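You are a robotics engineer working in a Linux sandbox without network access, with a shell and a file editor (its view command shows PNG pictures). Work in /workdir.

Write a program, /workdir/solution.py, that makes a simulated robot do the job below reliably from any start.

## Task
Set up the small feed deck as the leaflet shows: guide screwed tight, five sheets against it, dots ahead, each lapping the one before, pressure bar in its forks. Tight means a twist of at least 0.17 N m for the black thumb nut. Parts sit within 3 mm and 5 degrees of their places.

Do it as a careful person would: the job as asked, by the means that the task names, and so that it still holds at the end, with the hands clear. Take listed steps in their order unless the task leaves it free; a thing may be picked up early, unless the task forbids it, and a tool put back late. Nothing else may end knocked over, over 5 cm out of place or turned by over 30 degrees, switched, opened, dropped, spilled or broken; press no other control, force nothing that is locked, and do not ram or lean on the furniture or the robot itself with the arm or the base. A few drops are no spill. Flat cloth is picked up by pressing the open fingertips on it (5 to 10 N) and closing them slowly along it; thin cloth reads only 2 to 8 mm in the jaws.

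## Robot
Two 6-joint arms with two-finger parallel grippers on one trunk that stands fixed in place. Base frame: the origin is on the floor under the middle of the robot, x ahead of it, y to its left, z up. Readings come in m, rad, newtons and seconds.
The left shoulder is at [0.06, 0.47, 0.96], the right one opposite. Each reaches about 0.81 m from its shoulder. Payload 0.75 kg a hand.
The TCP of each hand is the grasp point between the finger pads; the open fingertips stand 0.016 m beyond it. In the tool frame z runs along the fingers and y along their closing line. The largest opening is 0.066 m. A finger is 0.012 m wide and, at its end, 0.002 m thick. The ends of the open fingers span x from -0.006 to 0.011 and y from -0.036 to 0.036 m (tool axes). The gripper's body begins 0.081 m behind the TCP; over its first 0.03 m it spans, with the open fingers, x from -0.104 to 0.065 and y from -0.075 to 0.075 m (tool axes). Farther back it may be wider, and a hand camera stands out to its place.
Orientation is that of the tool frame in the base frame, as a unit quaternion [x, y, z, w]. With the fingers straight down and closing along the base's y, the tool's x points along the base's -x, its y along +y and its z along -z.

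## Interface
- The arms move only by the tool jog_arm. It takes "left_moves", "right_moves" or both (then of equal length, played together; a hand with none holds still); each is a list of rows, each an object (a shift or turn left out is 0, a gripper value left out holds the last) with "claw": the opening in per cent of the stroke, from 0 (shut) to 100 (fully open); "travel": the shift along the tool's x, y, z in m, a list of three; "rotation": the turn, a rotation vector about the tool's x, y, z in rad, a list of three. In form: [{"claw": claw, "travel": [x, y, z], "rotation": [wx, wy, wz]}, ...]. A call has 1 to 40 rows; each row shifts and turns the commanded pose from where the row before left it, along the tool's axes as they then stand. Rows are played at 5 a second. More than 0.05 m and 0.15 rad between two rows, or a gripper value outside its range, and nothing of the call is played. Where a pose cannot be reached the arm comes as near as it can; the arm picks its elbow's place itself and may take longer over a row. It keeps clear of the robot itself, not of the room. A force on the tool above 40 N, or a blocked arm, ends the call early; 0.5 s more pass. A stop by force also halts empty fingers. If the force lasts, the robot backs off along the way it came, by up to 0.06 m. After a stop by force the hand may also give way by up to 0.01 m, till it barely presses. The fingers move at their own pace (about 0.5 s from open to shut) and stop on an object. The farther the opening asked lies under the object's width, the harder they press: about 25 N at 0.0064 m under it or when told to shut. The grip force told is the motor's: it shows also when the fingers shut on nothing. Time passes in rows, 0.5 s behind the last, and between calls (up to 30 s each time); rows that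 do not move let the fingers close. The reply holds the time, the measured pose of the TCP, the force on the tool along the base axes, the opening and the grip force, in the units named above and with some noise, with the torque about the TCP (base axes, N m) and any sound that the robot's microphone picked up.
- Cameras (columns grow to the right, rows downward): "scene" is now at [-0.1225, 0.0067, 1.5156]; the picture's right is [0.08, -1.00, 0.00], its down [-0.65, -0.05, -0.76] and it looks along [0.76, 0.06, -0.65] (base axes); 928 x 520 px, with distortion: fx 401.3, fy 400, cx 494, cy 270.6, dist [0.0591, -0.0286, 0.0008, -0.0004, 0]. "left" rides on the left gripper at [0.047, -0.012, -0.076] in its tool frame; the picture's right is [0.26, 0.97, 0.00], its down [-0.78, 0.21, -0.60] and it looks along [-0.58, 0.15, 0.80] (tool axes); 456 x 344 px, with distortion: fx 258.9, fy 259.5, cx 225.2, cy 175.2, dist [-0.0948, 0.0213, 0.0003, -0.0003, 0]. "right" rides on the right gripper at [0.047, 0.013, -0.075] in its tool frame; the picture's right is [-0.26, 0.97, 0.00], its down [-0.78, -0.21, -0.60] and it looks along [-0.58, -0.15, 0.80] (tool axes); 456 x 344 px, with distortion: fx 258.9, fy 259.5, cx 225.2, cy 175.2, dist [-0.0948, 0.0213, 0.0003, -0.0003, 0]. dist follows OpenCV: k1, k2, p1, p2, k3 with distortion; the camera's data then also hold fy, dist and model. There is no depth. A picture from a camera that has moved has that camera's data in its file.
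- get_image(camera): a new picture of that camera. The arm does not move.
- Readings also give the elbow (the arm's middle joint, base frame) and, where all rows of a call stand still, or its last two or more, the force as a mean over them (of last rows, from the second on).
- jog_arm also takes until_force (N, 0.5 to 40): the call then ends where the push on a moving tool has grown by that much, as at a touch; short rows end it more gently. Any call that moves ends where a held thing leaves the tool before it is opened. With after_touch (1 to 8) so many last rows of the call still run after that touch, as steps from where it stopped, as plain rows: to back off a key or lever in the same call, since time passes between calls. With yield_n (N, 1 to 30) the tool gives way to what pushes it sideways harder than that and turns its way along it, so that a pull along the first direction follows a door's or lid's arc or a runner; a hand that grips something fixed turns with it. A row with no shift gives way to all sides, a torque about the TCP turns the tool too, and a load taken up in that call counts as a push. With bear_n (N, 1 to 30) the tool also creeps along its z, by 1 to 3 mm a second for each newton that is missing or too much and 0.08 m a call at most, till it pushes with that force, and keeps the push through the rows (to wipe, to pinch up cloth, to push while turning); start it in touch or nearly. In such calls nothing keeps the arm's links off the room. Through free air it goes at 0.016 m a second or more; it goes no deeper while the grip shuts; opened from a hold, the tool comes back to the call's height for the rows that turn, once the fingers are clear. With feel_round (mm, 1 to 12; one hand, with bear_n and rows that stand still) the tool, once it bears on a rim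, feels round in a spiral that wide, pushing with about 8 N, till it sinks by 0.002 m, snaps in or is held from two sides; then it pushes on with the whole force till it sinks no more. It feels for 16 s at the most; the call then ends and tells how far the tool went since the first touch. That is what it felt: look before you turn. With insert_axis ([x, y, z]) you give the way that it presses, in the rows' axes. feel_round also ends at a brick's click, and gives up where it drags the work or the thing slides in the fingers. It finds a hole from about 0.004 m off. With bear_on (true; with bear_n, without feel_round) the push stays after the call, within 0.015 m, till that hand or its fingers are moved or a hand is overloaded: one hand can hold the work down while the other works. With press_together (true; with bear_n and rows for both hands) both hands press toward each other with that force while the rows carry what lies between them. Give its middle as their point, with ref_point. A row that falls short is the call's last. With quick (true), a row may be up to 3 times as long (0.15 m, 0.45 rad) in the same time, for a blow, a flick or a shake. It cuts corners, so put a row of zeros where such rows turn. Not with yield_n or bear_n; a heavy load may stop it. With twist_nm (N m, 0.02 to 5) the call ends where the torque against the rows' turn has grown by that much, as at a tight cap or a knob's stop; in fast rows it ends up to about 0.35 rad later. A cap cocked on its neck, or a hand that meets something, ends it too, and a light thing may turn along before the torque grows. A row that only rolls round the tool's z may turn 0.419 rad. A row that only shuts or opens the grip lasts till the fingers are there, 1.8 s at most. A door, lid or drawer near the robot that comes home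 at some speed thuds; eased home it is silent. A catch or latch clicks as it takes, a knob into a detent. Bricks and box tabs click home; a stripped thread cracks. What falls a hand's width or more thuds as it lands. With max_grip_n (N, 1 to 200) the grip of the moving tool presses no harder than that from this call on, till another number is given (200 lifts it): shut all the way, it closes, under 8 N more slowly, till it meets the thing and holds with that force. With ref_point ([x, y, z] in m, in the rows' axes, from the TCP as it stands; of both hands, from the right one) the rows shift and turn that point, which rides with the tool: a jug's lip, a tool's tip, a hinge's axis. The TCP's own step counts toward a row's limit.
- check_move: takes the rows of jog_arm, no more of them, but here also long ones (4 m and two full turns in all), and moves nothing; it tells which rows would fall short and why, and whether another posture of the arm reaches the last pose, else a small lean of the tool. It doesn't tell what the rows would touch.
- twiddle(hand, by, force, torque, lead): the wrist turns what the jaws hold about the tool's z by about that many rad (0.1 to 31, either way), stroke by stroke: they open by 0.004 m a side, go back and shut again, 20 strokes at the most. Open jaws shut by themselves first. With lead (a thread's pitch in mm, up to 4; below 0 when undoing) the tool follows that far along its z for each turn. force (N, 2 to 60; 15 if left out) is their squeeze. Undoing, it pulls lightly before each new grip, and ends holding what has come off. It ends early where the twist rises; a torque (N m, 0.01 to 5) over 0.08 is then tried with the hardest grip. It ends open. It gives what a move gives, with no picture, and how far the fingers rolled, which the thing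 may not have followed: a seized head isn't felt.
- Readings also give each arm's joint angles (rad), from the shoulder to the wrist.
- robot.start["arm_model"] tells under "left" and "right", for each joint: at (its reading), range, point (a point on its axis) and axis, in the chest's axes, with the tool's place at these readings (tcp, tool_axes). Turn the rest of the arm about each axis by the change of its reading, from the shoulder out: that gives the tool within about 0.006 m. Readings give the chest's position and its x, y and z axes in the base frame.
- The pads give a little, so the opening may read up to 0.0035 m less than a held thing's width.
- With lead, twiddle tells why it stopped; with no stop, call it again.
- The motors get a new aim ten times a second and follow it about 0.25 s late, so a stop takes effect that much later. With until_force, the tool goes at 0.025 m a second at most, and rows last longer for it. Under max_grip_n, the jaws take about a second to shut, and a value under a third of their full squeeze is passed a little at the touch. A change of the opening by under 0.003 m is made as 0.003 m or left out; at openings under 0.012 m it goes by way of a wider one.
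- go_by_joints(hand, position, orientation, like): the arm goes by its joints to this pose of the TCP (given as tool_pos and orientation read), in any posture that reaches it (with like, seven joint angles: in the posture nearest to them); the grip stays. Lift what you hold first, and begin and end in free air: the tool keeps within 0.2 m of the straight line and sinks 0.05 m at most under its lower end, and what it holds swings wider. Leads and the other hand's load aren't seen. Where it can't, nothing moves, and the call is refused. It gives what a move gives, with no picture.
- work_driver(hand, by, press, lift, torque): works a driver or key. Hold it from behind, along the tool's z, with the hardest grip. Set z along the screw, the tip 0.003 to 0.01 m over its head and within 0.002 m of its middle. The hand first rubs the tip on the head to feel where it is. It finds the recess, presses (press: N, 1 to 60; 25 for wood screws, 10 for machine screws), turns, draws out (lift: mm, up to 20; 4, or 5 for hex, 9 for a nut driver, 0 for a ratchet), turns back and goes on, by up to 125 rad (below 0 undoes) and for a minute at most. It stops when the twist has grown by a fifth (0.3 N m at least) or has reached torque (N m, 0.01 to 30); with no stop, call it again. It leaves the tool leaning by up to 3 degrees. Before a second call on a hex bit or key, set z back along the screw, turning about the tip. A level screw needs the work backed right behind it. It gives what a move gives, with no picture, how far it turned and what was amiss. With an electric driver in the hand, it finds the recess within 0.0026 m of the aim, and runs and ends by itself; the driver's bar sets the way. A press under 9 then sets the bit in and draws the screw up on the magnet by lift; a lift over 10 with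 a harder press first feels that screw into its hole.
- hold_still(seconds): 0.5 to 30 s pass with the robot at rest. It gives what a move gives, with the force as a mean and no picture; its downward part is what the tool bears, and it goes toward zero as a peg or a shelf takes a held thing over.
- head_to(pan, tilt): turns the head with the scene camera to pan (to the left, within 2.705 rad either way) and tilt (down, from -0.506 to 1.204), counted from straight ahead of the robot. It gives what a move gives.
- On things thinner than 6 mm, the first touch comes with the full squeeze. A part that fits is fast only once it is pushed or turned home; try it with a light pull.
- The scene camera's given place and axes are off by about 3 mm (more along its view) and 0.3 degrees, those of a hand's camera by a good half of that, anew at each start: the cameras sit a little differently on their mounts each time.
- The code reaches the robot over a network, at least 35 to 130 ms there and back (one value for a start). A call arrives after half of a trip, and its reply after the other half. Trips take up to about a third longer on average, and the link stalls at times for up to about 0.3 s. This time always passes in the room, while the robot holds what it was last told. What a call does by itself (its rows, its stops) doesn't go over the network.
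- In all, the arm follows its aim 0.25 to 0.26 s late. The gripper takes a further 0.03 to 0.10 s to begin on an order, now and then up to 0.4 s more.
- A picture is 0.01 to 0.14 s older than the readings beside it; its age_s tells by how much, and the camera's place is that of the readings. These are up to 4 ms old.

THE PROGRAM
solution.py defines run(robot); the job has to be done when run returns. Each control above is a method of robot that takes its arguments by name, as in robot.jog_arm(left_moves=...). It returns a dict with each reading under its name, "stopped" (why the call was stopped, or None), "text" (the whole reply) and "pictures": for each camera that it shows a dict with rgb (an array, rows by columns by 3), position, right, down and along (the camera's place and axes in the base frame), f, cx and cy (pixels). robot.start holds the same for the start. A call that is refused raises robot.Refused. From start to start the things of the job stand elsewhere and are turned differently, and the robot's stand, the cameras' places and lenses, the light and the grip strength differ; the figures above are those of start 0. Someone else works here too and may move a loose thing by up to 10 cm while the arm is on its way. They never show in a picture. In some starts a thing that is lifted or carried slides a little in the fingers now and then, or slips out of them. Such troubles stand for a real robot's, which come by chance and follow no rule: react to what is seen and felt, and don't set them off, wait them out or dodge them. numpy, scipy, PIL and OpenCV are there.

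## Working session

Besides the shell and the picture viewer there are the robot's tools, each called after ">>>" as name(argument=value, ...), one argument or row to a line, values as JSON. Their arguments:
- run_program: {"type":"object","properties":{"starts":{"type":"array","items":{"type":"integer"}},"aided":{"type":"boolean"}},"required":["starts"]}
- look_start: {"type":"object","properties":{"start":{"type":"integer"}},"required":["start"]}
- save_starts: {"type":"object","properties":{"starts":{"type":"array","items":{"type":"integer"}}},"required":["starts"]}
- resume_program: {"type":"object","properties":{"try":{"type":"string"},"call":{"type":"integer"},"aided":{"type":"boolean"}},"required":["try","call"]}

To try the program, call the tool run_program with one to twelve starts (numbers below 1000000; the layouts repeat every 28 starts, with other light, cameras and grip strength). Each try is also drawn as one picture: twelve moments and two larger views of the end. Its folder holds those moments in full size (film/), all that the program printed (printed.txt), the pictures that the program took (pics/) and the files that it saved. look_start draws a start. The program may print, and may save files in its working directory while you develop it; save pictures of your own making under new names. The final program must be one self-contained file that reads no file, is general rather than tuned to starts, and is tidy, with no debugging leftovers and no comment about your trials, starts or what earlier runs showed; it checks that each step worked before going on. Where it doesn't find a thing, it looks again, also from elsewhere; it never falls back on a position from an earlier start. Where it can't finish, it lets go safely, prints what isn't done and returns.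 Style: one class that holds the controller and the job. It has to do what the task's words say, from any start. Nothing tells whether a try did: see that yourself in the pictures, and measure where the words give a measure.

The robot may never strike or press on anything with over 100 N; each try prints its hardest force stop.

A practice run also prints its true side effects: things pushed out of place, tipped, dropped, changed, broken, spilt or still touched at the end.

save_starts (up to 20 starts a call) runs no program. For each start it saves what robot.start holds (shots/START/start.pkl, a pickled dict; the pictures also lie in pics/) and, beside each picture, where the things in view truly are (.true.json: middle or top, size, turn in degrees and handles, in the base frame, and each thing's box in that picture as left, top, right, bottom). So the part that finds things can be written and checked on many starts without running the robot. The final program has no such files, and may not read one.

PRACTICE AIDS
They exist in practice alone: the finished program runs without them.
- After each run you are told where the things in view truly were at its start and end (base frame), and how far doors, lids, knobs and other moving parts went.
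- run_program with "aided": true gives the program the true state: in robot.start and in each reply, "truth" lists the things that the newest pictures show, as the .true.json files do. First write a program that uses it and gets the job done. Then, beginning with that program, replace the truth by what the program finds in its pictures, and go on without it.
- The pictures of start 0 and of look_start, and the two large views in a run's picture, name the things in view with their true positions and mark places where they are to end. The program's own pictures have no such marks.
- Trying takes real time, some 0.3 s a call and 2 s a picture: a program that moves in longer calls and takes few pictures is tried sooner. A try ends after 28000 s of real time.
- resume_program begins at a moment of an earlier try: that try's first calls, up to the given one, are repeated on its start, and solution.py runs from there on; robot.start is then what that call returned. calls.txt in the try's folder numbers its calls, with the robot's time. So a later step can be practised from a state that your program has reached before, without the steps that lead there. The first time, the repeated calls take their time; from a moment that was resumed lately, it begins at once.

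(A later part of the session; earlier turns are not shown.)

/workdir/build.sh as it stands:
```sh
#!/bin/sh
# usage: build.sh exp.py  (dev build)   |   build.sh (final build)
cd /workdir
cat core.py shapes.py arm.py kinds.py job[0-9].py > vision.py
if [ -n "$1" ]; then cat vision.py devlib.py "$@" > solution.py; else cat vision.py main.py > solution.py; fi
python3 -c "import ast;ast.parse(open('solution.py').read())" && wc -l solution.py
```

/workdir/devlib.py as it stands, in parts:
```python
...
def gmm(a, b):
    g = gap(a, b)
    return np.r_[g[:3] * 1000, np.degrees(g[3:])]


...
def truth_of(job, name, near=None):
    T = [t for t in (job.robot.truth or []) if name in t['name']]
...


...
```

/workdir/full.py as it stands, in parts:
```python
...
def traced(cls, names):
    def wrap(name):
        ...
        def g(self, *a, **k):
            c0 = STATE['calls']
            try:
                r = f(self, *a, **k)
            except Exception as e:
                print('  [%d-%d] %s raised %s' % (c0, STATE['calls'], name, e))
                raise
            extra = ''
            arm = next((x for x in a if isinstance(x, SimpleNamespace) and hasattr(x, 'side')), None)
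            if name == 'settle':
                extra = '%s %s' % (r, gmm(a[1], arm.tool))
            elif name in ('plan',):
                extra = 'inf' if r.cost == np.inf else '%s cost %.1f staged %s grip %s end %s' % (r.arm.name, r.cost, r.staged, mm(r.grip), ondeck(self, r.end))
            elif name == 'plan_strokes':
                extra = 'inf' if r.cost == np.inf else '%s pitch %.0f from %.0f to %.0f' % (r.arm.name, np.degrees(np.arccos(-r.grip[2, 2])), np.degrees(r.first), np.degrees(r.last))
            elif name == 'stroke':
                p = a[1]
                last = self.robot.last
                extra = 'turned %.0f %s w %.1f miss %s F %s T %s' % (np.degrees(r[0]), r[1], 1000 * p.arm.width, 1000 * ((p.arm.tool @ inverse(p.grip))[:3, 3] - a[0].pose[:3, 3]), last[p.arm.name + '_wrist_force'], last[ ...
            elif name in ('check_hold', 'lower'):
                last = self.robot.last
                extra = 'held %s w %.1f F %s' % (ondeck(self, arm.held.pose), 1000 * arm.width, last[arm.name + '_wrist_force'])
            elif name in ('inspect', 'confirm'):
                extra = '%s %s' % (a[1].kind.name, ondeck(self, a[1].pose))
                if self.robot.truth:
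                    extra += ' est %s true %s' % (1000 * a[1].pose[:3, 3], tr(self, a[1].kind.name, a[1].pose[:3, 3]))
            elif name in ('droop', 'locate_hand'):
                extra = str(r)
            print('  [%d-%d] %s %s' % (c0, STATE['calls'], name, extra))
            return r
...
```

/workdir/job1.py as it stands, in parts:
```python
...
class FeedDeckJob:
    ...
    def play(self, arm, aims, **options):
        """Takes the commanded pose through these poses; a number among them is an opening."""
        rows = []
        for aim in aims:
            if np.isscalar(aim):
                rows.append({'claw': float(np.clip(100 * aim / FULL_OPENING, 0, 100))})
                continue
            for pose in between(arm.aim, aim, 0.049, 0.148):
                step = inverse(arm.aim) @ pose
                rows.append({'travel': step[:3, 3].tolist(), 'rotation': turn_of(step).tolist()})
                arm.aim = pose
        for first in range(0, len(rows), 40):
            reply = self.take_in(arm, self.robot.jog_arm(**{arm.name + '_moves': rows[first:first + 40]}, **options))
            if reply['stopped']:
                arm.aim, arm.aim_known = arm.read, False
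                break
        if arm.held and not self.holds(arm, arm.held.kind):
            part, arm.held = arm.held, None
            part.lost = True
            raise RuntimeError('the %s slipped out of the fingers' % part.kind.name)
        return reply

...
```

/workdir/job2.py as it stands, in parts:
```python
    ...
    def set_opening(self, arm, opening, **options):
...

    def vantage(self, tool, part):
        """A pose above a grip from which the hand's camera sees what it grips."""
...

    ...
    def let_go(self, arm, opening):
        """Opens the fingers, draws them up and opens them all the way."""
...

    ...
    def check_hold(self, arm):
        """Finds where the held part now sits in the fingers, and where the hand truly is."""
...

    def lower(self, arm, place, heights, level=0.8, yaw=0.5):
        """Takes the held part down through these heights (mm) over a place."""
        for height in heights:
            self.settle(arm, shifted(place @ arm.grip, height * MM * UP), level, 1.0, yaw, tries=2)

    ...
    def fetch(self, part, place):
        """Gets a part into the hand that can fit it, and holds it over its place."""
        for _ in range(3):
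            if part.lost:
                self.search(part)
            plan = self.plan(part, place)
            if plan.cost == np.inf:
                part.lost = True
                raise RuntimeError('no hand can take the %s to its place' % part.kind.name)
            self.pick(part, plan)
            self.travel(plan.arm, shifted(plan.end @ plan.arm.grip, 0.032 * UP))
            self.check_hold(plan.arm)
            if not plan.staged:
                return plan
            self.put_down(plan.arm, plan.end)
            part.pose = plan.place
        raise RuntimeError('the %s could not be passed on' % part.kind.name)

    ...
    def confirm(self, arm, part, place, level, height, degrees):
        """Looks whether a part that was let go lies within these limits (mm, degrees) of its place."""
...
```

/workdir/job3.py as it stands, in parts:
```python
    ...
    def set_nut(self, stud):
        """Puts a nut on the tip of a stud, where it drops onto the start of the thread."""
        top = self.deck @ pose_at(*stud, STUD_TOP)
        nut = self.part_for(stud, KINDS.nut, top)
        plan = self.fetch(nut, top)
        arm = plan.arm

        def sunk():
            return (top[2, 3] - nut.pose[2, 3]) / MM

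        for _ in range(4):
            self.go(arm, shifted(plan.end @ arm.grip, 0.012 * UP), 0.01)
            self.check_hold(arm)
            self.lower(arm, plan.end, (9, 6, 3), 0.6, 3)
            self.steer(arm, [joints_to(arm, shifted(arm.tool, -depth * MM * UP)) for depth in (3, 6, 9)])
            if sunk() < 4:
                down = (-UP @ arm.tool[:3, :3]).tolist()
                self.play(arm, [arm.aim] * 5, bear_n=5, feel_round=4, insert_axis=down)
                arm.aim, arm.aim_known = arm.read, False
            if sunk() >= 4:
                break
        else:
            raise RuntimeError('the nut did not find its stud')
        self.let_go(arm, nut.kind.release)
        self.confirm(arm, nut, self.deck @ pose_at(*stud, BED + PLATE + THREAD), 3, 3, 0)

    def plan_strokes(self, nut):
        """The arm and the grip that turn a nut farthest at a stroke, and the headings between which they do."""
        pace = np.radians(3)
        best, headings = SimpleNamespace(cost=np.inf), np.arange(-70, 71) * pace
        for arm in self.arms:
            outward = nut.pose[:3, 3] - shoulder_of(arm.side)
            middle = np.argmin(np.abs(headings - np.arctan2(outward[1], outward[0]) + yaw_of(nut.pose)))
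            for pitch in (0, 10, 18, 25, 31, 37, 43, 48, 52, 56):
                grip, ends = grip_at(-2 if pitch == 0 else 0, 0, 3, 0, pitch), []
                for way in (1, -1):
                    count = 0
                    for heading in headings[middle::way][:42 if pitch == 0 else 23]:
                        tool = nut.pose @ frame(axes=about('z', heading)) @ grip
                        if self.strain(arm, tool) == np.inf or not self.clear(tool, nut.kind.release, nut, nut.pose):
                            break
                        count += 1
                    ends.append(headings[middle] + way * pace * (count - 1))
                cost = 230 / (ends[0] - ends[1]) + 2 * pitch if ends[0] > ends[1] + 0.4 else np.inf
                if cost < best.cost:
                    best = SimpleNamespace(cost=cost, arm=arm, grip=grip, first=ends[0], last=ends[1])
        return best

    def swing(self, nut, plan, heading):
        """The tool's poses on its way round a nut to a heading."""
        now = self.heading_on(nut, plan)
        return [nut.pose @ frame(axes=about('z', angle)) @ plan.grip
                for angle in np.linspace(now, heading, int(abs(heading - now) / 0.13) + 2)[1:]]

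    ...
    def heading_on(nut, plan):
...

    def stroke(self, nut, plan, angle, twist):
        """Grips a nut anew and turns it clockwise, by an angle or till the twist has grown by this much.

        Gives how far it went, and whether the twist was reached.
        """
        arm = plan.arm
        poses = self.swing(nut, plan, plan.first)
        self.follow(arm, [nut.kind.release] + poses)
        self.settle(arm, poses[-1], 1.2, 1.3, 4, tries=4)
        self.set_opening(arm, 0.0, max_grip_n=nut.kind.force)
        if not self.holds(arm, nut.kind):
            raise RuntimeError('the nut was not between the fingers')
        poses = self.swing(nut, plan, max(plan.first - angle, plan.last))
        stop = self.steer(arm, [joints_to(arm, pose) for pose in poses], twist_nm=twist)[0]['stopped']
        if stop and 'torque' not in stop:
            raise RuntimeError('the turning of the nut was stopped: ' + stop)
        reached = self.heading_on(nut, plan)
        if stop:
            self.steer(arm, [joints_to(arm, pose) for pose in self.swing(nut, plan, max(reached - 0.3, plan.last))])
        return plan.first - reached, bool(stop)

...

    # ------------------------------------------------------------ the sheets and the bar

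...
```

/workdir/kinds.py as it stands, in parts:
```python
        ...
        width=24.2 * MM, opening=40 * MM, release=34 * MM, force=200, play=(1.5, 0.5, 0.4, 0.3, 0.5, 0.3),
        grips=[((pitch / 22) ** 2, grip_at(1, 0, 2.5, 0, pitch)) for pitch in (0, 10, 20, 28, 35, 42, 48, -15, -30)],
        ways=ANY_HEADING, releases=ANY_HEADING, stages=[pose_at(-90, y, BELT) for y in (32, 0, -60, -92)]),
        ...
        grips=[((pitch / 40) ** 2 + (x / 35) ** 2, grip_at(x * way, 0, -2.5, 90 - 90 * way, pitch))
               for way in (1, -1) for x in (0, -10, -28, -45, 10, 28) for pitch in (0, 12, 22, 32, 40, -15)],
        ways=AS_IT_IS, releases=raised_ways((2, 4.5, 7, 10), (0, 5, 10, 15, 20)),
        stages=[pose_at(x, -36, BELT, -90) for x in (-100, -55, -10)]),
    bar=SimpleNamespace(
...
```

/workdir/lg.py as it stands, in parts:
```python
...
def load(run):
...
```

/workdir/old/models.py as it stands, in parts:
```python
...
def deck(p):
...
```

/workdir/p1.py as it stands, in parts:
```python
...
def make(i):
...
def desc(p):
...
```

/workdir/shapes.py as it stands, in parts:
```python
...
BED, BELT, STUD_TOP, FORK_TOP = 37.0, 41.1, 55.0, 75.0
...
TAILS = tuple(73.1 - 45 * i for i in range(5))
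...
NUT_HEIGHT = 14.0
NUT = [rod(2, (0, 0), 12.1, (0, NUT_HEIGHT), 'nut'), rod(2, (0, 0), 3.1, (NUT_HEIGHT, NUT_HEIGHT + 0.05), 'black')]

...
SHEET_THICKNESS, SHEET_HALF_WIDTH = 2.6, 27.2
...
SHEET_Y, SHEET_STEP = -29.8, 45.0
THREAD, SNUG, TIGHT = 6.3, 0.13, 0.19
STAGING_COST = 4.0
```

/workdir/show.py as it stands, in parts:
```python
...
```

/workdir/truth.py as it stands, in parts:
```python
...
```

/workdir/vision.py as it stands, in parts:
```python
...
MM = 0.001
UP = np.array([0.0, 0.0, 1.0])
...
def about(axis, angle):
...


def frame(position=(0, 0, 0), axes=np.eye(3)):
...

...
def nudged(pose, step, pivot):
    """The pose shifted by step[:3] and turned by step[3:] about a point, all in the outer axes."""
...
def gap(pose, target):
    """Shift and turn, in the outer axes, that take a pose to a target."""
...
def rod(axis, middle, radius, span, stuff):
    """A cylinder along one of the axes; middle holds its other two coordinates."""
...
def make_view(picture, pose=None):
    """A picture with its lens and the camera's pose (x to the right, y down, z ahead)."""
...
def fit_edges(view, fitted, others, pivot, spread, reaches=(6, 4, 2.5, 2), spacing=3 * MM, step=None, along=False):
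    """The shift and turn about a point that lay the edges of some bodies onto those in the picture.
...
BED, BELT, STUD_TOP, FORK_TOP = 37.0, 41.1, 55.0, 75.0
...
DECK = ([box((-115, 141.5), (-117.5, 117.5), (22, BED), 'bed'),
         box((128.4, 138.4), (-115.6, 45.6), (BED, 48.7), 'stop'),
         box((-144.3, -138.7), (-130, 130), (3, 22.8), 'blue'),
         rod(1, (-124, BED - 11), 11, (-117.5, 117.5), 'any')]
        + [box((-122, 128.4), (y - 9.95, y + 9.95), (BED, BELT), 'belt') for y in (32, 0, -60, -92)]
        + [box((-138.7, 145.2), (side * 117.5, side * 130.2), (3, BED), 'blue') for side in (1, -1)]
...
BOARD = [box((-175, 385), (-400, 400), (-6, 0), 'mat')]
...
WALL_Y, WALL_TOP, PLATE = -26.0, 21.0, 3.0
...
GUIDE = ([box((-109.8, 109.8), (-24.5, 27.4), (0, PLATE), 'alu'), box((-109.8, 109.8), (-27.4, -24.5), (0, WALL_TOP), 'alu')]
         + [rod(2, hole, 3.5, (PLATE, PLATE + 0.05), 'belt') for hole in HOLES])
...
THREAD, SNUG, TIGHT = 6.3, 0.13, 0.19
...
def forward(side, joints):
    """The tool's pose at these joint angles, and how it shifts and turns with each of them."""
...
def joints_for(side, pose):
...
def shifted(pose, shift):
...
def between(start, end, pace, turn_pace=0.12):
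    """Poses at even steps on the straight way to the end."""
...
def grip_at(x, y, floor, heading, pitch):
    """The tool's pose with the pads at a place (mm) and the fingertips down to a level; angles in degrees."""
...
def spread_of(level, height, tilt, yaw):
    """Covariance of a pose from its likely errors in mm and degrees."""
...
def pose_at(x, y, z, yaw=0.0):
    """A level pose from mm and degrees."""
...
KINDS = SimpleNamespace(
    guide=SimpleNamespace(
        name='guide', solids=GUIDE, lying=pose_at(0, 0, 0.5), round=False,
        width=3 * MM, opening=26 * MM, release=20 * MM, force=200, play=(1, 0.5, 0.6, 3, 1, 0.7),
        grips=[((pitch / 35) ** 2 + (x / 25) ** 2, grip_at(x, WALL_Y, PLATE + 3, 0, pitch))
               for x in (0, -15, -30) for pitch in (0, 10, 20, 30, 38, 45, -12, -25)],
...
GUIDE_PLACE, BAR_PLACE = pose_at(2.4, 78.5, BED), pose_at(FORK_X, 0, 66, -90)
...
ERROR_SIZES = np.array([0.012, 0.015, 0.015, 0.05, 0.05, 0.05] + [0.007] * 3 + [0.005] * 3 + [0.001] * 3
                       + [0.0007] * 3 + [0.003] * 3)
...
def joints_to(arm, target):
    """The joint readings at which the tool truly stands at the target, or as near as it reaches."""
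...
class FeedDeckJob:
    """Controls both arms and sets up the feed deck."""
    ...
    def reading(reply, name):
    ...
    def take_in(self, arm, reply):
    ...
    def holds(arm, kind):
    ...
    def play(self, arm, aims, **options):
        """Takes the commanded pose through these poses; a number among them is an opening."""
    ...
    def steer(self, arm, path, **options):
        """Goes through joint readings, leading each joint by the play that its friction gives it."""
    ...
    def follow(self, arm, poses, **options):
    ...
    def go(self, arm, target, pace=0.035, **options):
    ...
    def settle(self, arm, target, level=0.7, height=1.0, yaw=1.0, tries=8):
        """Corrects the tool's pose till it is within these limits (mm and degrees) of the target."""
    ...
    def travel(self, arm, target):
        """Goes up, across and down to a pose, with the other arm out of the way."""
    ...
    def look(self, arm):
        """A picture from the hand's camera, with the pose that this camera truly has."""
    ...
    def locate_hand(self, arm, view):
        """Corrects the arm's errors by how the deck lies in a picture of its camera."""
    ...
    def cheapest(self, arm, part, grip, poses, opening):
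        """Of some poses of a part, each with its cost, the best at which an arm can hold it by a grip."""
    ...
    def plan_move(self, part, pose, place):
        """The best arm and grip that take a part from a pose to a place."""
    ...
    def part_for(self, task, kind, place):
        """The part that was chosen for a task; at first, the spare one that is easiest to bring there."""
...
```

View /workdir/v/a.png

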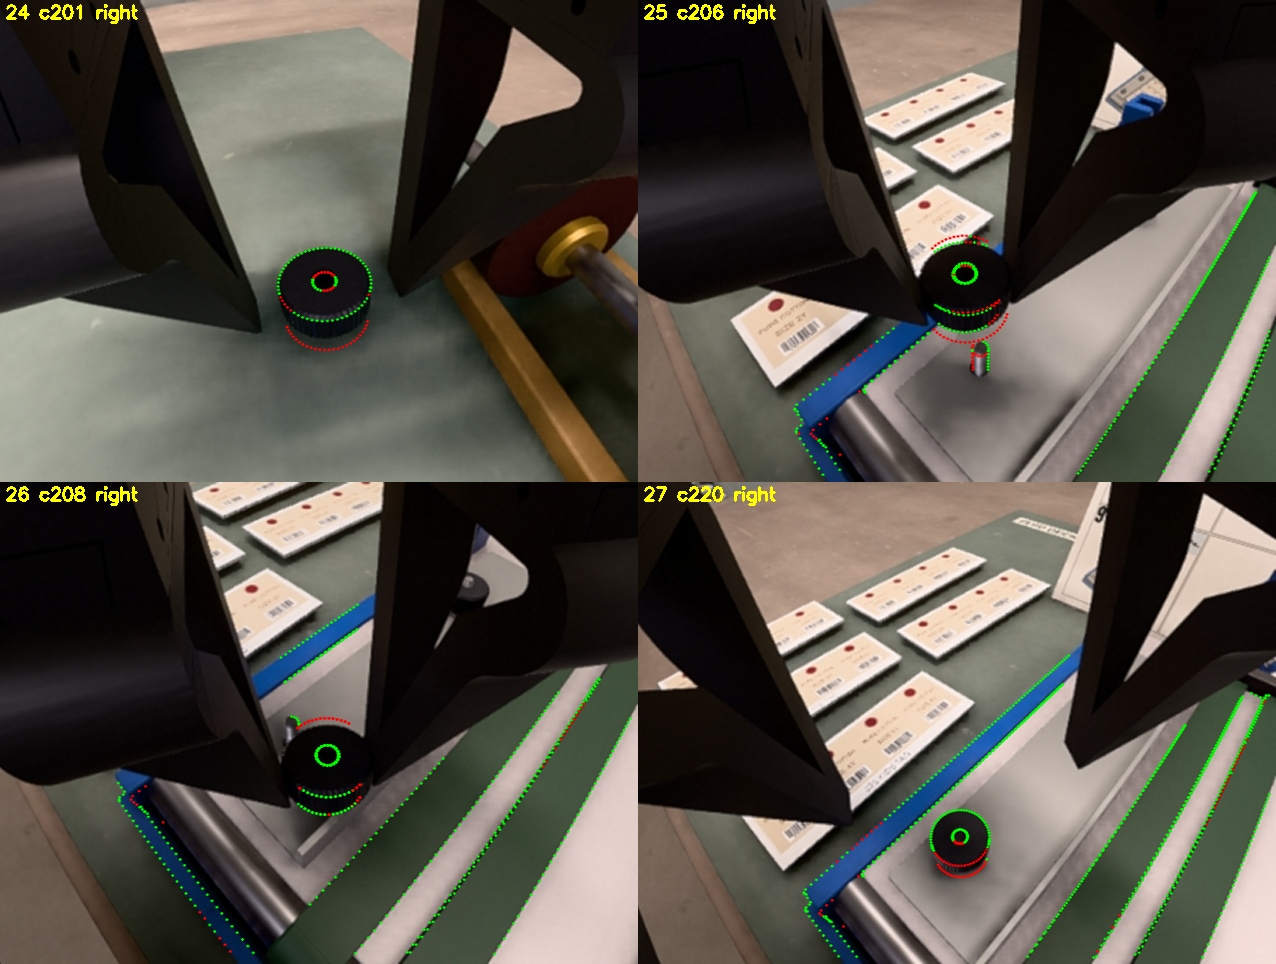

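```bash
cd /workdir && python3 zoom.py 032 "[24,19,22,29,15,16]" 228 215 70 3 3 0.5; cat > e17.py <<'EOF'


def dev_run(robot):
    job = FeedDeckJob.__new__(FeedDeckJob)
    job.robot = robot
    r = robot.start
    read = job.reading(r, 'left')
    arm = SimpleNamespace(name='left', side=-1, read=read, aim=read, tool=read, held=None, error=np.zeros(len(ERROR_SIZES)), doubt=np.diag(ERROR_SIZES ** 2))
    np.set_printoptions(precision=1)

    def off(tag):
        print(tag, 'off', 1000 * (joints_for(-1, arm.aim) - joints_for(-1, arm.read)), gmm(arm.aim, arm.read), robot.last['left_wrist_force'], robot.last['left_wrist_torque'])

    def centre():
        res = []
        for s in (1, -1):
            q = joints_for(-1, arm.aim)
            job.play(arm, [forward(-1, q - s * 0.04)[0], forward(-1, q)[0], forward(-1, q)[0]])
            res.append(1000 * (joints_for(-1, arm.aim) - joints_for(-1, arm.read)))
        print('   centre', np.mean(res, 0), 'half', (res[0] - res[1]) / 2)
    print(r['text'][:300])
    off('start')
    job.take_in(arm, robot.hold_still(seconds=1))
    off('still')
    job.play(arm, [0.045])
    off('open')
    job.take_in(arm, robot.hold_still(seconds=1))
    off('still')
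    job.play(arm, [shifted(arm.aim, [0, 0, 0.07])])
    off('up')
    centre()
    centre()
EOF
./build.sh e17.py
```

```text
1521 solution.py
```

View /workdir/v/a.png

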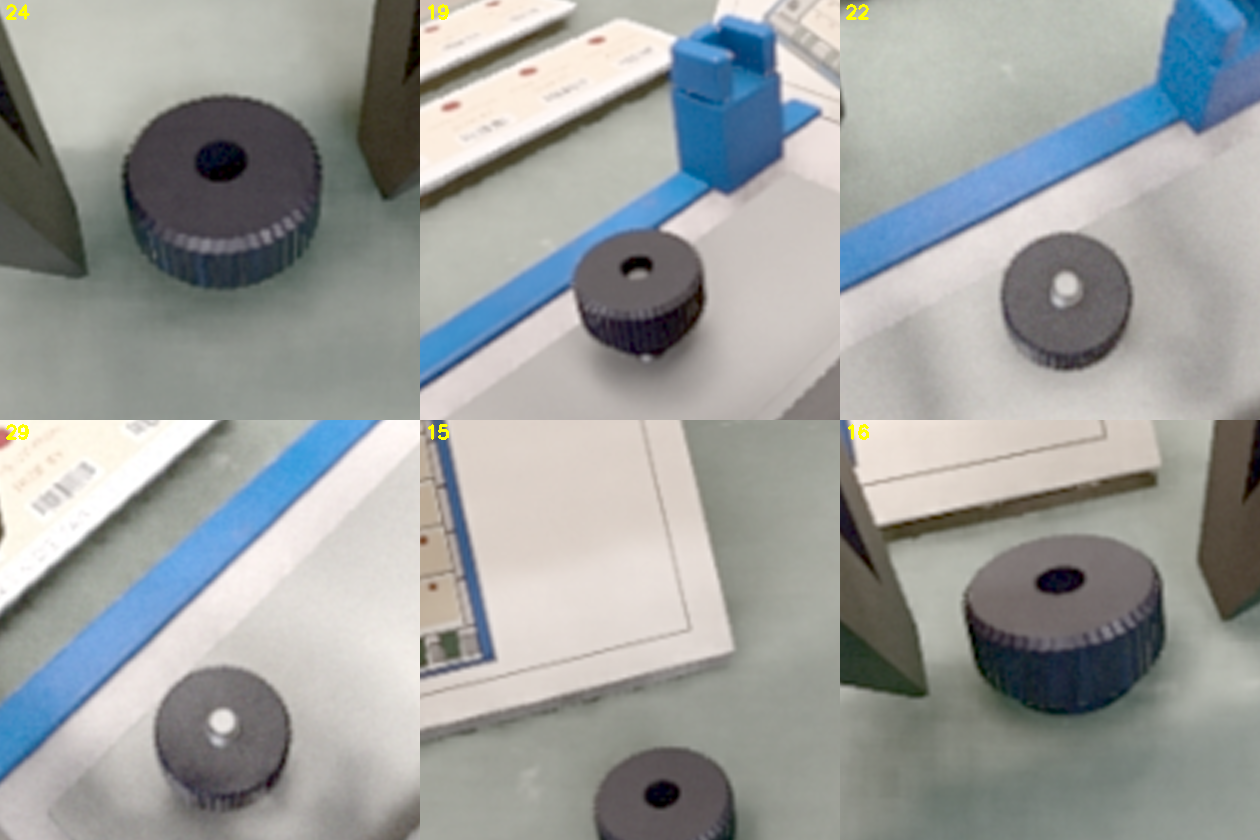

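>>> resume_program(
  try="runs/032_start17",
  call=152,
)

```text
start 17: the program ran to its end; ended at 397 s after 8 calls; force stops 0; side effects: none; picture: runs/033_start17/film.png
truly, at the start (base frame, m): small feed deck middle [0.377, 0.0, 0.774], turned -90.0 degrees; aluminium guide middle [0.372, -0.195, 0.746], turned -90.0 degrees; small tag sheet middle [0.312, 0.19, 0.746], turned 2.0 degrees; small tag sheet middle [0.312, 0.274, 0.746], turned -1.0 degrees; small tag sheet middle [0.312, 0.358, 0.746], turned 1.0 degrees; small tag sheet middle [0.492, 0.248, 0.746], turned -2.0 degrees; small tag sheet middle [0.492, 0.332, 0.746], turned 1.0 degrees; pressure bar middle [0.402, -0.349, 0.758], turned 0.0 degrees; black thumb nut middle [0.471, -0.288, 0.743], turned 28.0 degrees; black thumb nut middle [0.518, -0.182, 0.743], turned -121.0 degrees; feed deck board middle [0.482, 0.0, 0.742], turned -90.0 degrees; feed deck leaflet middle [0.658, 0.0, 0.869], turned -90.0 degrees
truly, at the end (base frame, m): small feed deck middle [0.377, 0.0, 0.774], turned -90.0 degrees; aluminium guide middle [0.378, 0.078, 0.782], turned -90.0 degrees; small tag sheet middle [0.312, 0.19, 0.746], turned 2.0 degrees; small tag sheet middle [0.312, 0.274, 0.746], turned -1.0 degrees; small tag sheet middle [0.312, 0.358, 0.746], turned 1.0 degrees; small tag sheet middle [0.492, 0.248, 0.746], turned -2.0 degrees; small tag sheet middle [0.492, 0.332, 0.746], turned 1.0 degrees; pressure bar middle [0.402, -0.349, 0.758], turned 0.0 degrees; black thumb nut middle [0.471, -0.288, 0.743], turned 28.0 degrees; black thumb nut middle [0.424, 0.09, 0.782], turned -64.0 degrees; feed deck board middle [0.482, 0.0, 0.742], turned -90.0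 degrees; feed deck leaflet middle [0.657, 0.0, 0.869], turned -90.0 degrees; folded red t-shirt middle [0.381, -0.525, 0.761], turned -89.0 degrees; folded red t-shirt middle [0.38, -0.533, 0.74], turned -91.0 degrees
time_s: 386.3
left_tool_pos: [0.4238, 0.0913, 0.795]
left_orientation: [0.827, 0.562, -0.011, 0.01]
left_wrist_force: [0.5, 0.0, 0.2]
left_wrist_torque: [-0.08, 0.03, -0.24]
left_gripper_width: 0.0233
left_gripper_force: 26.0
left_joint angles: [0.796, 0.785, 0.0, 1.253, 0.03, 1.089, -1.166]
left_el
start off [0. 0. 0. 0. 0. 0.] [0. 0. 0. 0. 0. 0.] [0.5, 0.0, 0.2] [-0.08, 0.03, -0.24]
still off [-0.   0.  -0.1  0.   0.1 -2.8] [0.  0.  0.  0.  0.  0.2] [0.5, 0.5, 0.0] [-0.07, -0.02, -0.13]
open off [ 0.5 -1.3  2.5 -1.7 -3.5 -3.2] [-0.1  0.   0.   0.   0.2  0.3] [-0.1, -0.2, -0.4] [-0.08, -0.03, -0.05]
still off [ 0.6 -1.   2.  -1.7 -3.3 -3.1] [-0.1  0.1  0.   0.   0.2  0.3] [0.7, 0.5, 0.2] [-0.09, -0.02, -0.07]
up off [ -0.5 -15.3 -16.3  -1.8   6.9  -8.3] [ -3.9   3.1 -12.6   0.9   1.1   0.5] [0.5, -0.1, -2.7] [-0.06, 0.0, -0.07]
   centre [-2.  -3.1 -0.1 -2.6 -0.1 -9.7] half [ 4.6 15.2  2.  -0.8  3.7 10.5]
   centre [ -2.8  -3.1  -3.8   0.3   0.1 -13.6] half [-1.9  9.3  9.2  2.2 -0.9  3.6]
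calls 8 pictures 0 cpu 0 t 397
```

```bash
cd /workdir
cat > n1.py <<'EOF'
from vision import *
from lg import *
np.set_printoptions(suppress=True,precision=2,linewidth=200)
log=load('032'); deck=pickle.load(open('runs/032_start17/ck_1.pkl','rb'))[1]['deck']
for R,h0,rh in ((12.1,0,3.1),(12.1,3,3.1),(12.1,4,3.1),(12.1,5,3.1),(11.8,4,3.1),(12.4,4,3.1),(12.1,4,3.3),(12.1,4.5,2.9)):
    N=[rod(2,(0,0),R,(h0,14),'nut'),rod(2,(0,0),rh,(14,14.05),'black'),rod(2,(0,0),6,(0,h0),'nut')]
    out=[]
    for i in (15,16,17,18,19,23,24,25,27):
        e=log[i]; f=[f for f in e['fits'] if f['name']=='NUT'][0]
        view=make_view(e['picture'],f['pose']); view.hidden=f['hidden']
        pose=nudged(f['fitted'][0],f['step'],f['pivot'])
        others=[(DECK,deck),(BOARD,deck)]+([(GUIDE,deck@GUIDE_PLACE)] if i>16 else [])
        r=fit_edges(view,[(N,pose)],others,pose[:3,3],spread_of(3,3,0.3,1),(5,3,2,2),2*MM)
        out.append('%.2f/%.2f/%+.1f'%(r.share,r.rms,r.step[2]*1000))
    print(R,h0,rh,' '.join(out))
EOF
./build.sh; python3 n1.py
```

```text
1372 solution.py
12.1 0 3.1 0.79/0.51/-0.5 0.78/0.46/-0.5 0.53/0.26/+4.6 0.53/0.59/-0.1 0.60/0.42/+0.1 0.76/0.47/+1.9 0.58/0.41/+0.6 0.60/0.23/+4.8 0.73/0.54/-5.3
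12.1 3 3.1 0.87/0.46/-3.3 0.86/0.51/-0.4 0.67/0.64/+0.4 0.73/0.60/-0.4 0.81/0.49/-4.1 0.82/0.52/-1.2 0.63/0.62/-2.0 0.67/0.60/-4.0 0.77/0.51/-3.1
12.1 4 3.1 0.86/0.46/-1.2 0.83/0.48/+0.3 0.66/0.55/+0.9 0.75/0.64/+0.1 0.78/0.51/-2.5 0.88/0.50/-0.6 0.67/0.51/-1.9 0.67/0.49/-2.9 0.77/0.53/-1.6
12.1 5 3.1 0.89/0.49/+0.8 0.78/0.52/+1.8 0.71/0.53/+2.6 0.75/0.61/+1.6 0.79/0.51/-0.9 0.96/0.46/+0.7 0.73/0.48/-0.5 0.75/0.57/-0.5 0.71/0.42/-0.2
11.8 4 3.1 0.88/0.41/+0.6 0.85/0.46/+1.3 0.75/0.56/+1.7 0.81/0.60/+1.6 0.84/0.51/-1.0 0.84/0.39/+2.0 0.77/0.59/-0.3 0.75/0.54/-1.3 0.81/0.54/+1.3
12.4 4 3.1 0.87/0.51/-3.3 0.81/0.53/-0.7 0.63/0.58/+0.2 0.62/0.57/-0.9 0.84/0.66/-4.1 0.96/0.55/-2.8 0.65/0.48/-3.3 0.64/0.48/-4.5 0.74/0.51/-4.3
12.1 4 3.3 0.89/0.44/-1.3 0.84/0.43/+0.1 0.77/0.41/+0.4 0.80/0.40/+0.3 0.82/0.51/-2.9 0.83/0.33/-0.8 0.80/0.53/-1.2 0.82/0.41/-1.9 0.76/0.38/-1.2
12.1 4.5 2.9 0.83/0.57/-0.4 0.72/0.60/+0.9 0.55/0.51/+2.4 0.52/0.46/+0.5 0.71/0.51/-1.0 0.90/0.55/+0.7 0.76/0.66/-0.6 0.58/0.39/-2.3 0.69/0.59/-1.3
```

```bash
cd /workdir && cat > n1.py <<'EOF'
from vision import *
from lg import *
np.set_printoptions(suppress=True,precision=2,linewidth=200)
log=load('032'); deck=pickle.load(open('runs/032_start17/ck_1.pkl','rb'))[1]['deck']
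def model(R,h0,rh,rc,ch):
    return [rod(2,(0,0),R,(h0,14-ch),'nut'),rod(2,(0,0),rh,(14,14.05),'black'),rod(2,(0,0),rc,(0,h0),'nut')]+([rod(2,(0,0),R-ch,(14-ch,14),'nut')] if ch else [])
for p in ((12.1,4.5,3.4,6,0),(12.0,4.5,3.5,6,0),(11.9,4.5,3.4,6,0),(11.9,4.2,3.3,6,0),(12,4.5,3.4,8,0),(12.3,4.5,3.4,6,0.8),(12.3,5,3.4,7,0.8),(12.0,5,3.4,7,0)):
    N=model(*p)
    out=[];S=[]
    for i in (15,16,17,18,19,23,24,25,27):
        e=log[i]; f=[f for f in e['fits'] if f['name']=='NUT'][0]
        view=make_view(e['picture'],f['pose']); view.hidden=f['hidden']
        pose=nudged(f['fitted'][0],f['step'],f['pivot'])
        others=[(DECK,deck),(BOARD,deck)]+([(GUIDE,deck@GUIDE_PLACE)] if i>16 else [])
        r=fit_edges(view,[(N,pose)],others,pose[:3,3],spread_of(3,3,0.3,1),(5,3,2,2),2*MM)
        out.append('%.2f/%.2f/%+.1f'%(r.share,r.rms,r.step[2]*1000)); S.append((r.share,r.rms,r.step[2]*1000))
    print(p,' '.join(out),np.mean(S,0))
EOF
python3 n1.py
```

```text
(12.1, 4.5, 3.4, 6, 0) 0.87/0.47/-0.3 0.75/0.43/-0.1 0.75/0.37/+0.9 0.81/0.42/+1.0 0.81/0.56/-1.9 0.90/0.46/-0.3 0.82/0.54/-0.4 0.79/0.40/-0.8 0.74/0.24/-0.9 [ 0.8   0.43 -0.32]
(12.0, 4.5, 3.5, 6, 0) 0.86/0.53/-0.0 0.70/0.41/+0.4 0.75/0.43/+0.9 0.79/0.40/+0.9 0.80/0.58/-1.3 0.92/0.54/+0.4 0.78/0.57/-0.7 0.82/0.47/-0.9 0.73/0.27/-0.3 [ 0.79  0.47 -0.07]
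(11.9, 4.5, 3.4, 6, 0) 0.86/0.47/+0.7 0.78/0.51/+0.9 0.78/0.41/+1.4 0.77/0.36/+1.4 0.74/0.51/-0.9 0.89/0.47/+1.3 0.80/0.51/+0.0 0.82/0.41/-0.1 0.77/0.33/+0.8 [0.8  0.44 0.62]
(11.9, 4.2, 3.3, 6, 0) 0.89/0.41/+0.2 0.83/0.44/+0.9 0.76/0.34/+1.1 0.79/0.39/+1.1 0.83/0.55/-1.6 0.84/0.34/+1.0 0.80/0.50/-0.1 0.82/0.38/-0.5 0.77/0.37/+0.9 [0.81 0.41 0.34]
(12, 4.5, 3.4, 8, 0) 0.87/0.48/+0.2 0.82/0.50/+1.1 0.74/0.41/+1.3 0.81/0.45/+1.3 0.79/0.54/-1.4 0.89/0.46/+0.4 0.80/0.50/-0.2 0.81/0.42/-0.5 0.74/0.25/+0.0 [0.81 0.45 0.25]
(12.3, 4.5, 3.4, 6, 0.8) 0.90/0.37/+0.5 0.79/0.47/+1.4 0.60/0.29/+0.7 0.63/0.28/+0.8 0.81/0.40/-1.3 0.96/0.30/+0.7 0.79/0.35/-0.2 0.71/0.39/-1.3 0.73/0.27/-0.0 [0.77 0.35 0.13]
(12.3, 5, 3.4, 7, 0.8) 0.89/0.32/+1.3 0.79/0.43/+1.7 0.60/0.30/+1.4 0.60/0.24/+1.5 0.79/0.37/-1.0 0.96/0.26/+1.2 0.80/0.31/+0.3 0.71/0.30/-0.5 0.73/0.26/+0.3 [0.76 0.31 0.69]
(12.0, 5, 3.4, 7, 0) 0.87/0.51/+1.2 0.70/0.32/-0.2 0.68/0.37/+2.0 0.77/0.45/+1.8 0.86/0.55/-0.4 0.95/0.48/+1.2 0.79/0.60/-0.0 0.74/0.40/+0.6 0.75/0.25/+0.6 [0.79 0.44 0.77]
```

```bash
cd /workdir && python3 - <<'EOF'
s=open('shapes.py').read()
s=s.replace("""NUT = [rod(2, (0, 0), 12.1, (0, NUT_HEIGHT), 'nut'), rod(2, (0, 0), 3.1, (NUT_HEIGHT, NUT_HEIGHT + 0.05), 'black')]""",
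"""NUT = [rod(2, (0, 0), 12, (4.3, NUT_HEIGHT), 'nut'), rod(2, (0, 0), 7, (0, 4.3), 'nut'),
       rod(2, (0, 0), 3.35, (NUT_HEIGHT, NUT_HEIGHT + 0.05), 'black')]""")
s=s.replace("6.3, 0.13, 0.19","6.3, 0.13, 0.18")
open('shapes.py','w').write(s)
s=open('job1.py').read()
s=s.replace("                arm.aim, arm.aim_known = arm.read, False\n","                arm.aim, arm.lead, arm.aim_known = arm.read, np.zeros(6), False\n")
open('job1.py','w').write(s)
EOF
./build.sh; cat > p3.py <<'EOF'
from p1 import *
job=make(12)
g=job.part_for('guide',KINDS.guide,job.deck@GUIDE_PLACE); g.pose=job.deck@GUIDE_PLACE
place = job.deck @ pose_at(TAILS[0] + SHEET_HALF_WIDTH, SHEET_Y, BELT, -90)
sheet=job.parts[0]; kind=sheet.kind
for y in (-36,-45):
  for x in (-100,-55):
    stage=job.deck@pose_at(x,y,BELT,-90)
    print(x,y,desc(job.plan_move(sheet,sheet.pose,stage)),desc(job.plan_move(sheet,stage,place)))
arm=job.arms[1]
ends=[(cost, place @ way) for cost, way in kind.releases]
for gx in (-10,-28,-45,-60,-70):
    o=[]
    for pitch in (12,22,32,40,46):
        grip=grip_at(-gx,0,-2.5,180,pitch)
        c,e=job.cheapest(arm,sheet,grip,ends,kind.release)
        o.append('%d: %.1f %s'%(pitch,c,''.join('%d'%(job.cheapest(arm,sheet,grip,[(0,job.deck@pose_at(-100,y,BELT,-90))],kind.opening)[0]<9) for y in (-36,-45,-55,-65))))
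    print(gx,o)
EOF
python3 p3.py
```

```text
1373 solution.py
-100 -36 l3.4/41 INF
-55 -36 l6.6/43 INF
-100 -45 l4.0/42 r5.5/37
-55 -45 l7.1/43 r5.5/37
-10 ['12: inf 0000', '22: inf 0000', '32: inf 0001', '40: 4.2 0001', '46: inf 0001']
-28 ['12: inf 0000', '22: inf 0100', '32: 4.2 0100', '40: 4.0 0100', '46: 4.1 0100']
-45 ['12: inf 0000', '22: 3.9 0001', '32: 3.2 0011', '40: 3.1 0001', '46: 3.5 0001']
-60 ['12: inf 0011', '22: 3.9 0111', '32: 3.6 0111', '40: 3.2 0111', '46: 3.6 0111']
-70 ['12: 4.0 0111', '22: 3.4 1111', '32: 3.1 1111', '40: 3.0 1111', '46: 3.5 1111']
```

```bash
cd /workdir && python3 - <<'EOF'
s=open('kinds.py').read()
s=s.replace("for x in (0, -10, -28, -45, 10, 28)","for x in (0, -10, -28, -45, -66, 10, 28)")
s=s.replace("stages=[pose_at(x, -36, BELT, -90) for x in (-100, -55, -10)]","stages=[pose_at(x, y, BELT, -90) for x in (-100, -55) for y in (-36, -45)]")
s=s.replace("grip_at(1, 0, 2.5, 0, pitch)","grip_at(1, 0, 3.5, 0, pitch)")
open('kinds.py','w').write(s)

s=open('job3.py').read()
a=s.index("    def stroke(self"); b=s.index("    # ------------------------------------------------------------ the sheets and the bar")
s=s[:a]+'''    def take_nut(self, nut, plan, heading):
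        """Opens the fingers, swings them round a nut to a heading and grips it there."""
        poses = self.swing(nut, plan, heading)
        self.follow(plan.arm, [nut.kind.release] + poses)
        self.settle(plan.arm, poses[-1], 1.2, 1.3, 4, tries=4)
        self.set_opening(plan.arm, 0.0, max_grip_n=nut.kind.force)
        if not self.holds(plan.arm, nut.kind):
            raise RuntimeError('the nut was not between the fingers')

    def stroke(self, nut, plan, angle, pace=0.13, **options):
        """Turns the gripped nut clockwise by up to this angle; tells whether a twist that was asked for ended it."""
        start = self.heading_on(nut, plan)
        poses = self.swing(nut, plan, max(start - angle, plan.last), pace)
        stop = self.steer(plan.arm, [joints_to(plan.arm, pose) for pose in poses], **options)[0]['stopped']
        if stop and 'torque' not in stop:
            raise RuntimeError('the turning of the nut was stopped: ' + stop)
        nut.turns += (start - self.heading_on(nut, plan)) / (2 * np.pi)
        return bool(stop)

    def screw_nut(self, stud):
        """Runs a nut down stroke by stroke till it is snug, and then twists it tight with a fresh grip."""
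        seat = self.deck @ pose_at(*stud, BED + PLATE)
        nut = self.part_for(stud, KINDS.nut, seat)
        nut.pose, nut.lost = seat, False
        plan = self.plan_strokes(nut)
        if plan.cost == np.inf:
            raise RuntimeError('no hand can turn the nut')

        def follow_thread():
            nut.pose = shifted(seat, max(THREAD - nut.turns, 1) * MM * UP)

        follow_thread()
        arm, start = plan.arm, nut.pose @ frame(axes=about('z', plan.first)) @ plan.grip
        self.travel(arm, self.vantage(start, nut))
        self.locate_hand(arm, self.look(arm))
        self.follow(arm, [nut.kind.release] + between(arm.tool, shifted(start, 0.02 * UP), 0.02))
        self.settle(arm, shifted(start, 0.02 * UP), 1.5, 3, 4)
        self.go(arm, start, 0.007)
        tight, limit = False, max(nut.turns + 1, THREAD + 2)
        while not tight:
            if nut.turns > limit:
                raise RuntimeError('the nut does not come tight')
            follow_thread()
            self.take_nut(nut, plan, plan.first)
            if self.stroke(nut, plan, 2 * np.pi, twist_nm=SNUG):
                self.take_nut(nut, plan, min(max(self.heading_on(nut, plan), plan.last + 0.8), plan.first))
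                tight = self.stroke(nut, plan, 0.55, 0.05, twist_nm=TIGHT)
        self.stroke(nut, plan, 0.2, 0.05)
        self.let_go(arm, nut.kind.release)
        self.confirm(arm, nut, seat, 3, 2, 0)

'''+s[b:]
s=s.replace("def swing(self, nut, plan, heading):","def swing(self, nut, plan, heading, pace=0.13):").replace("int(abs(heading - now) / 0.13) + 2)","int(abs(heading - now) / pace) + 2)")
s=s.replace("""                self.play(arm, [arm.aim] * 5, bear_n=5, feel_round=4, insert_axis=down)
                arm.aim, arm.aim_known = arm.read, False
""","""                self.play(arm, [arm.aim] * 5, bear_n=5, feel_round=4, insert_axis=down)
                arm.aim, arm.lead, arm.aim_known = arm.read, np.zeros(6), False
""")
s=s.replace("""        self.let_go(arm, nut.kind.release)
        self.confirm(arm, nut, self.deck @ pose_at(*stud, BED + PLATE + THREAD), 3, 3, 0)""","""        self.let_go(arm, nut.kind.release)
        nut.turns = 0.0
        self.confirm(arm, nut, self.deck @ pose_at(*stud, BED + PLATE + THREAD), 3, 3, 0)""")
s=s.replace("grip_at(-2 if pitch == 0 else 0, 0, 3, 0, pitch)","grip_at(-2 if pitch == 0 else 0, 0, 3.5, 0, pitch)")
open('job3.py','w').write(s)

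s=open('job2.py').read()
s=s.replace("""            self.check_hold(plan.arm)
            if not plan.staged:""","""            self.check_hold(plan.arm)
            self.allow_for_slide(plan)
            if not plan.staged:""")
s=s.replace("""    def lower(self, arm, place""",'''    def allow_for_slide(self, plan):
        """Chooses anew how to put the held part down, if it no longer sits in the fingers as planned."""
        arm, part, slide = plan.arm, plan.arm.held, gap(plan.grip, plan.arm.grip)
        if np.linalg.norm(slide[:3]) > 5 * MM or np.linalg.norm(slide[3:]) > 0.08:
            ends = [(cost, plan.place @ way) for cost, way in part.kind.releases]
            cost, plan.end = self.cheapest(arm, part, arm.grip, ends, part.kind.release)
            if cost == np.inf:
                raise RuntimeError('the %s sits askew in the fingers' % part.kind.name)
            plan.grip = arm.grip
            self.travel(arm, shifted(plan.end @ arm.grip, 0.032 * UP))

    def lower(self, arm, place''')
open('job2.py','w').write(s)

s=open('full.py').read()
s=s.replace("""extra = 'turned %.0f %s w %.1f miss %s F %s T %s' % (np.degrees(r[0]), r[1], 1000 * p.arm.width,""","""extra = 'turns %.2f %s %s w %.1f miss %s F %s T %s' % (a[0].turns, r, [(t['centre'][2], t['yaw']) for t in truth_of(self, 'nut', a[0].pose[:3, 3])[:0]], 1000 * p.arm.width,""")
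open('full.py','w').write(s)
EOF
./build.sh full.py
```

```text
1579 solution.py
```

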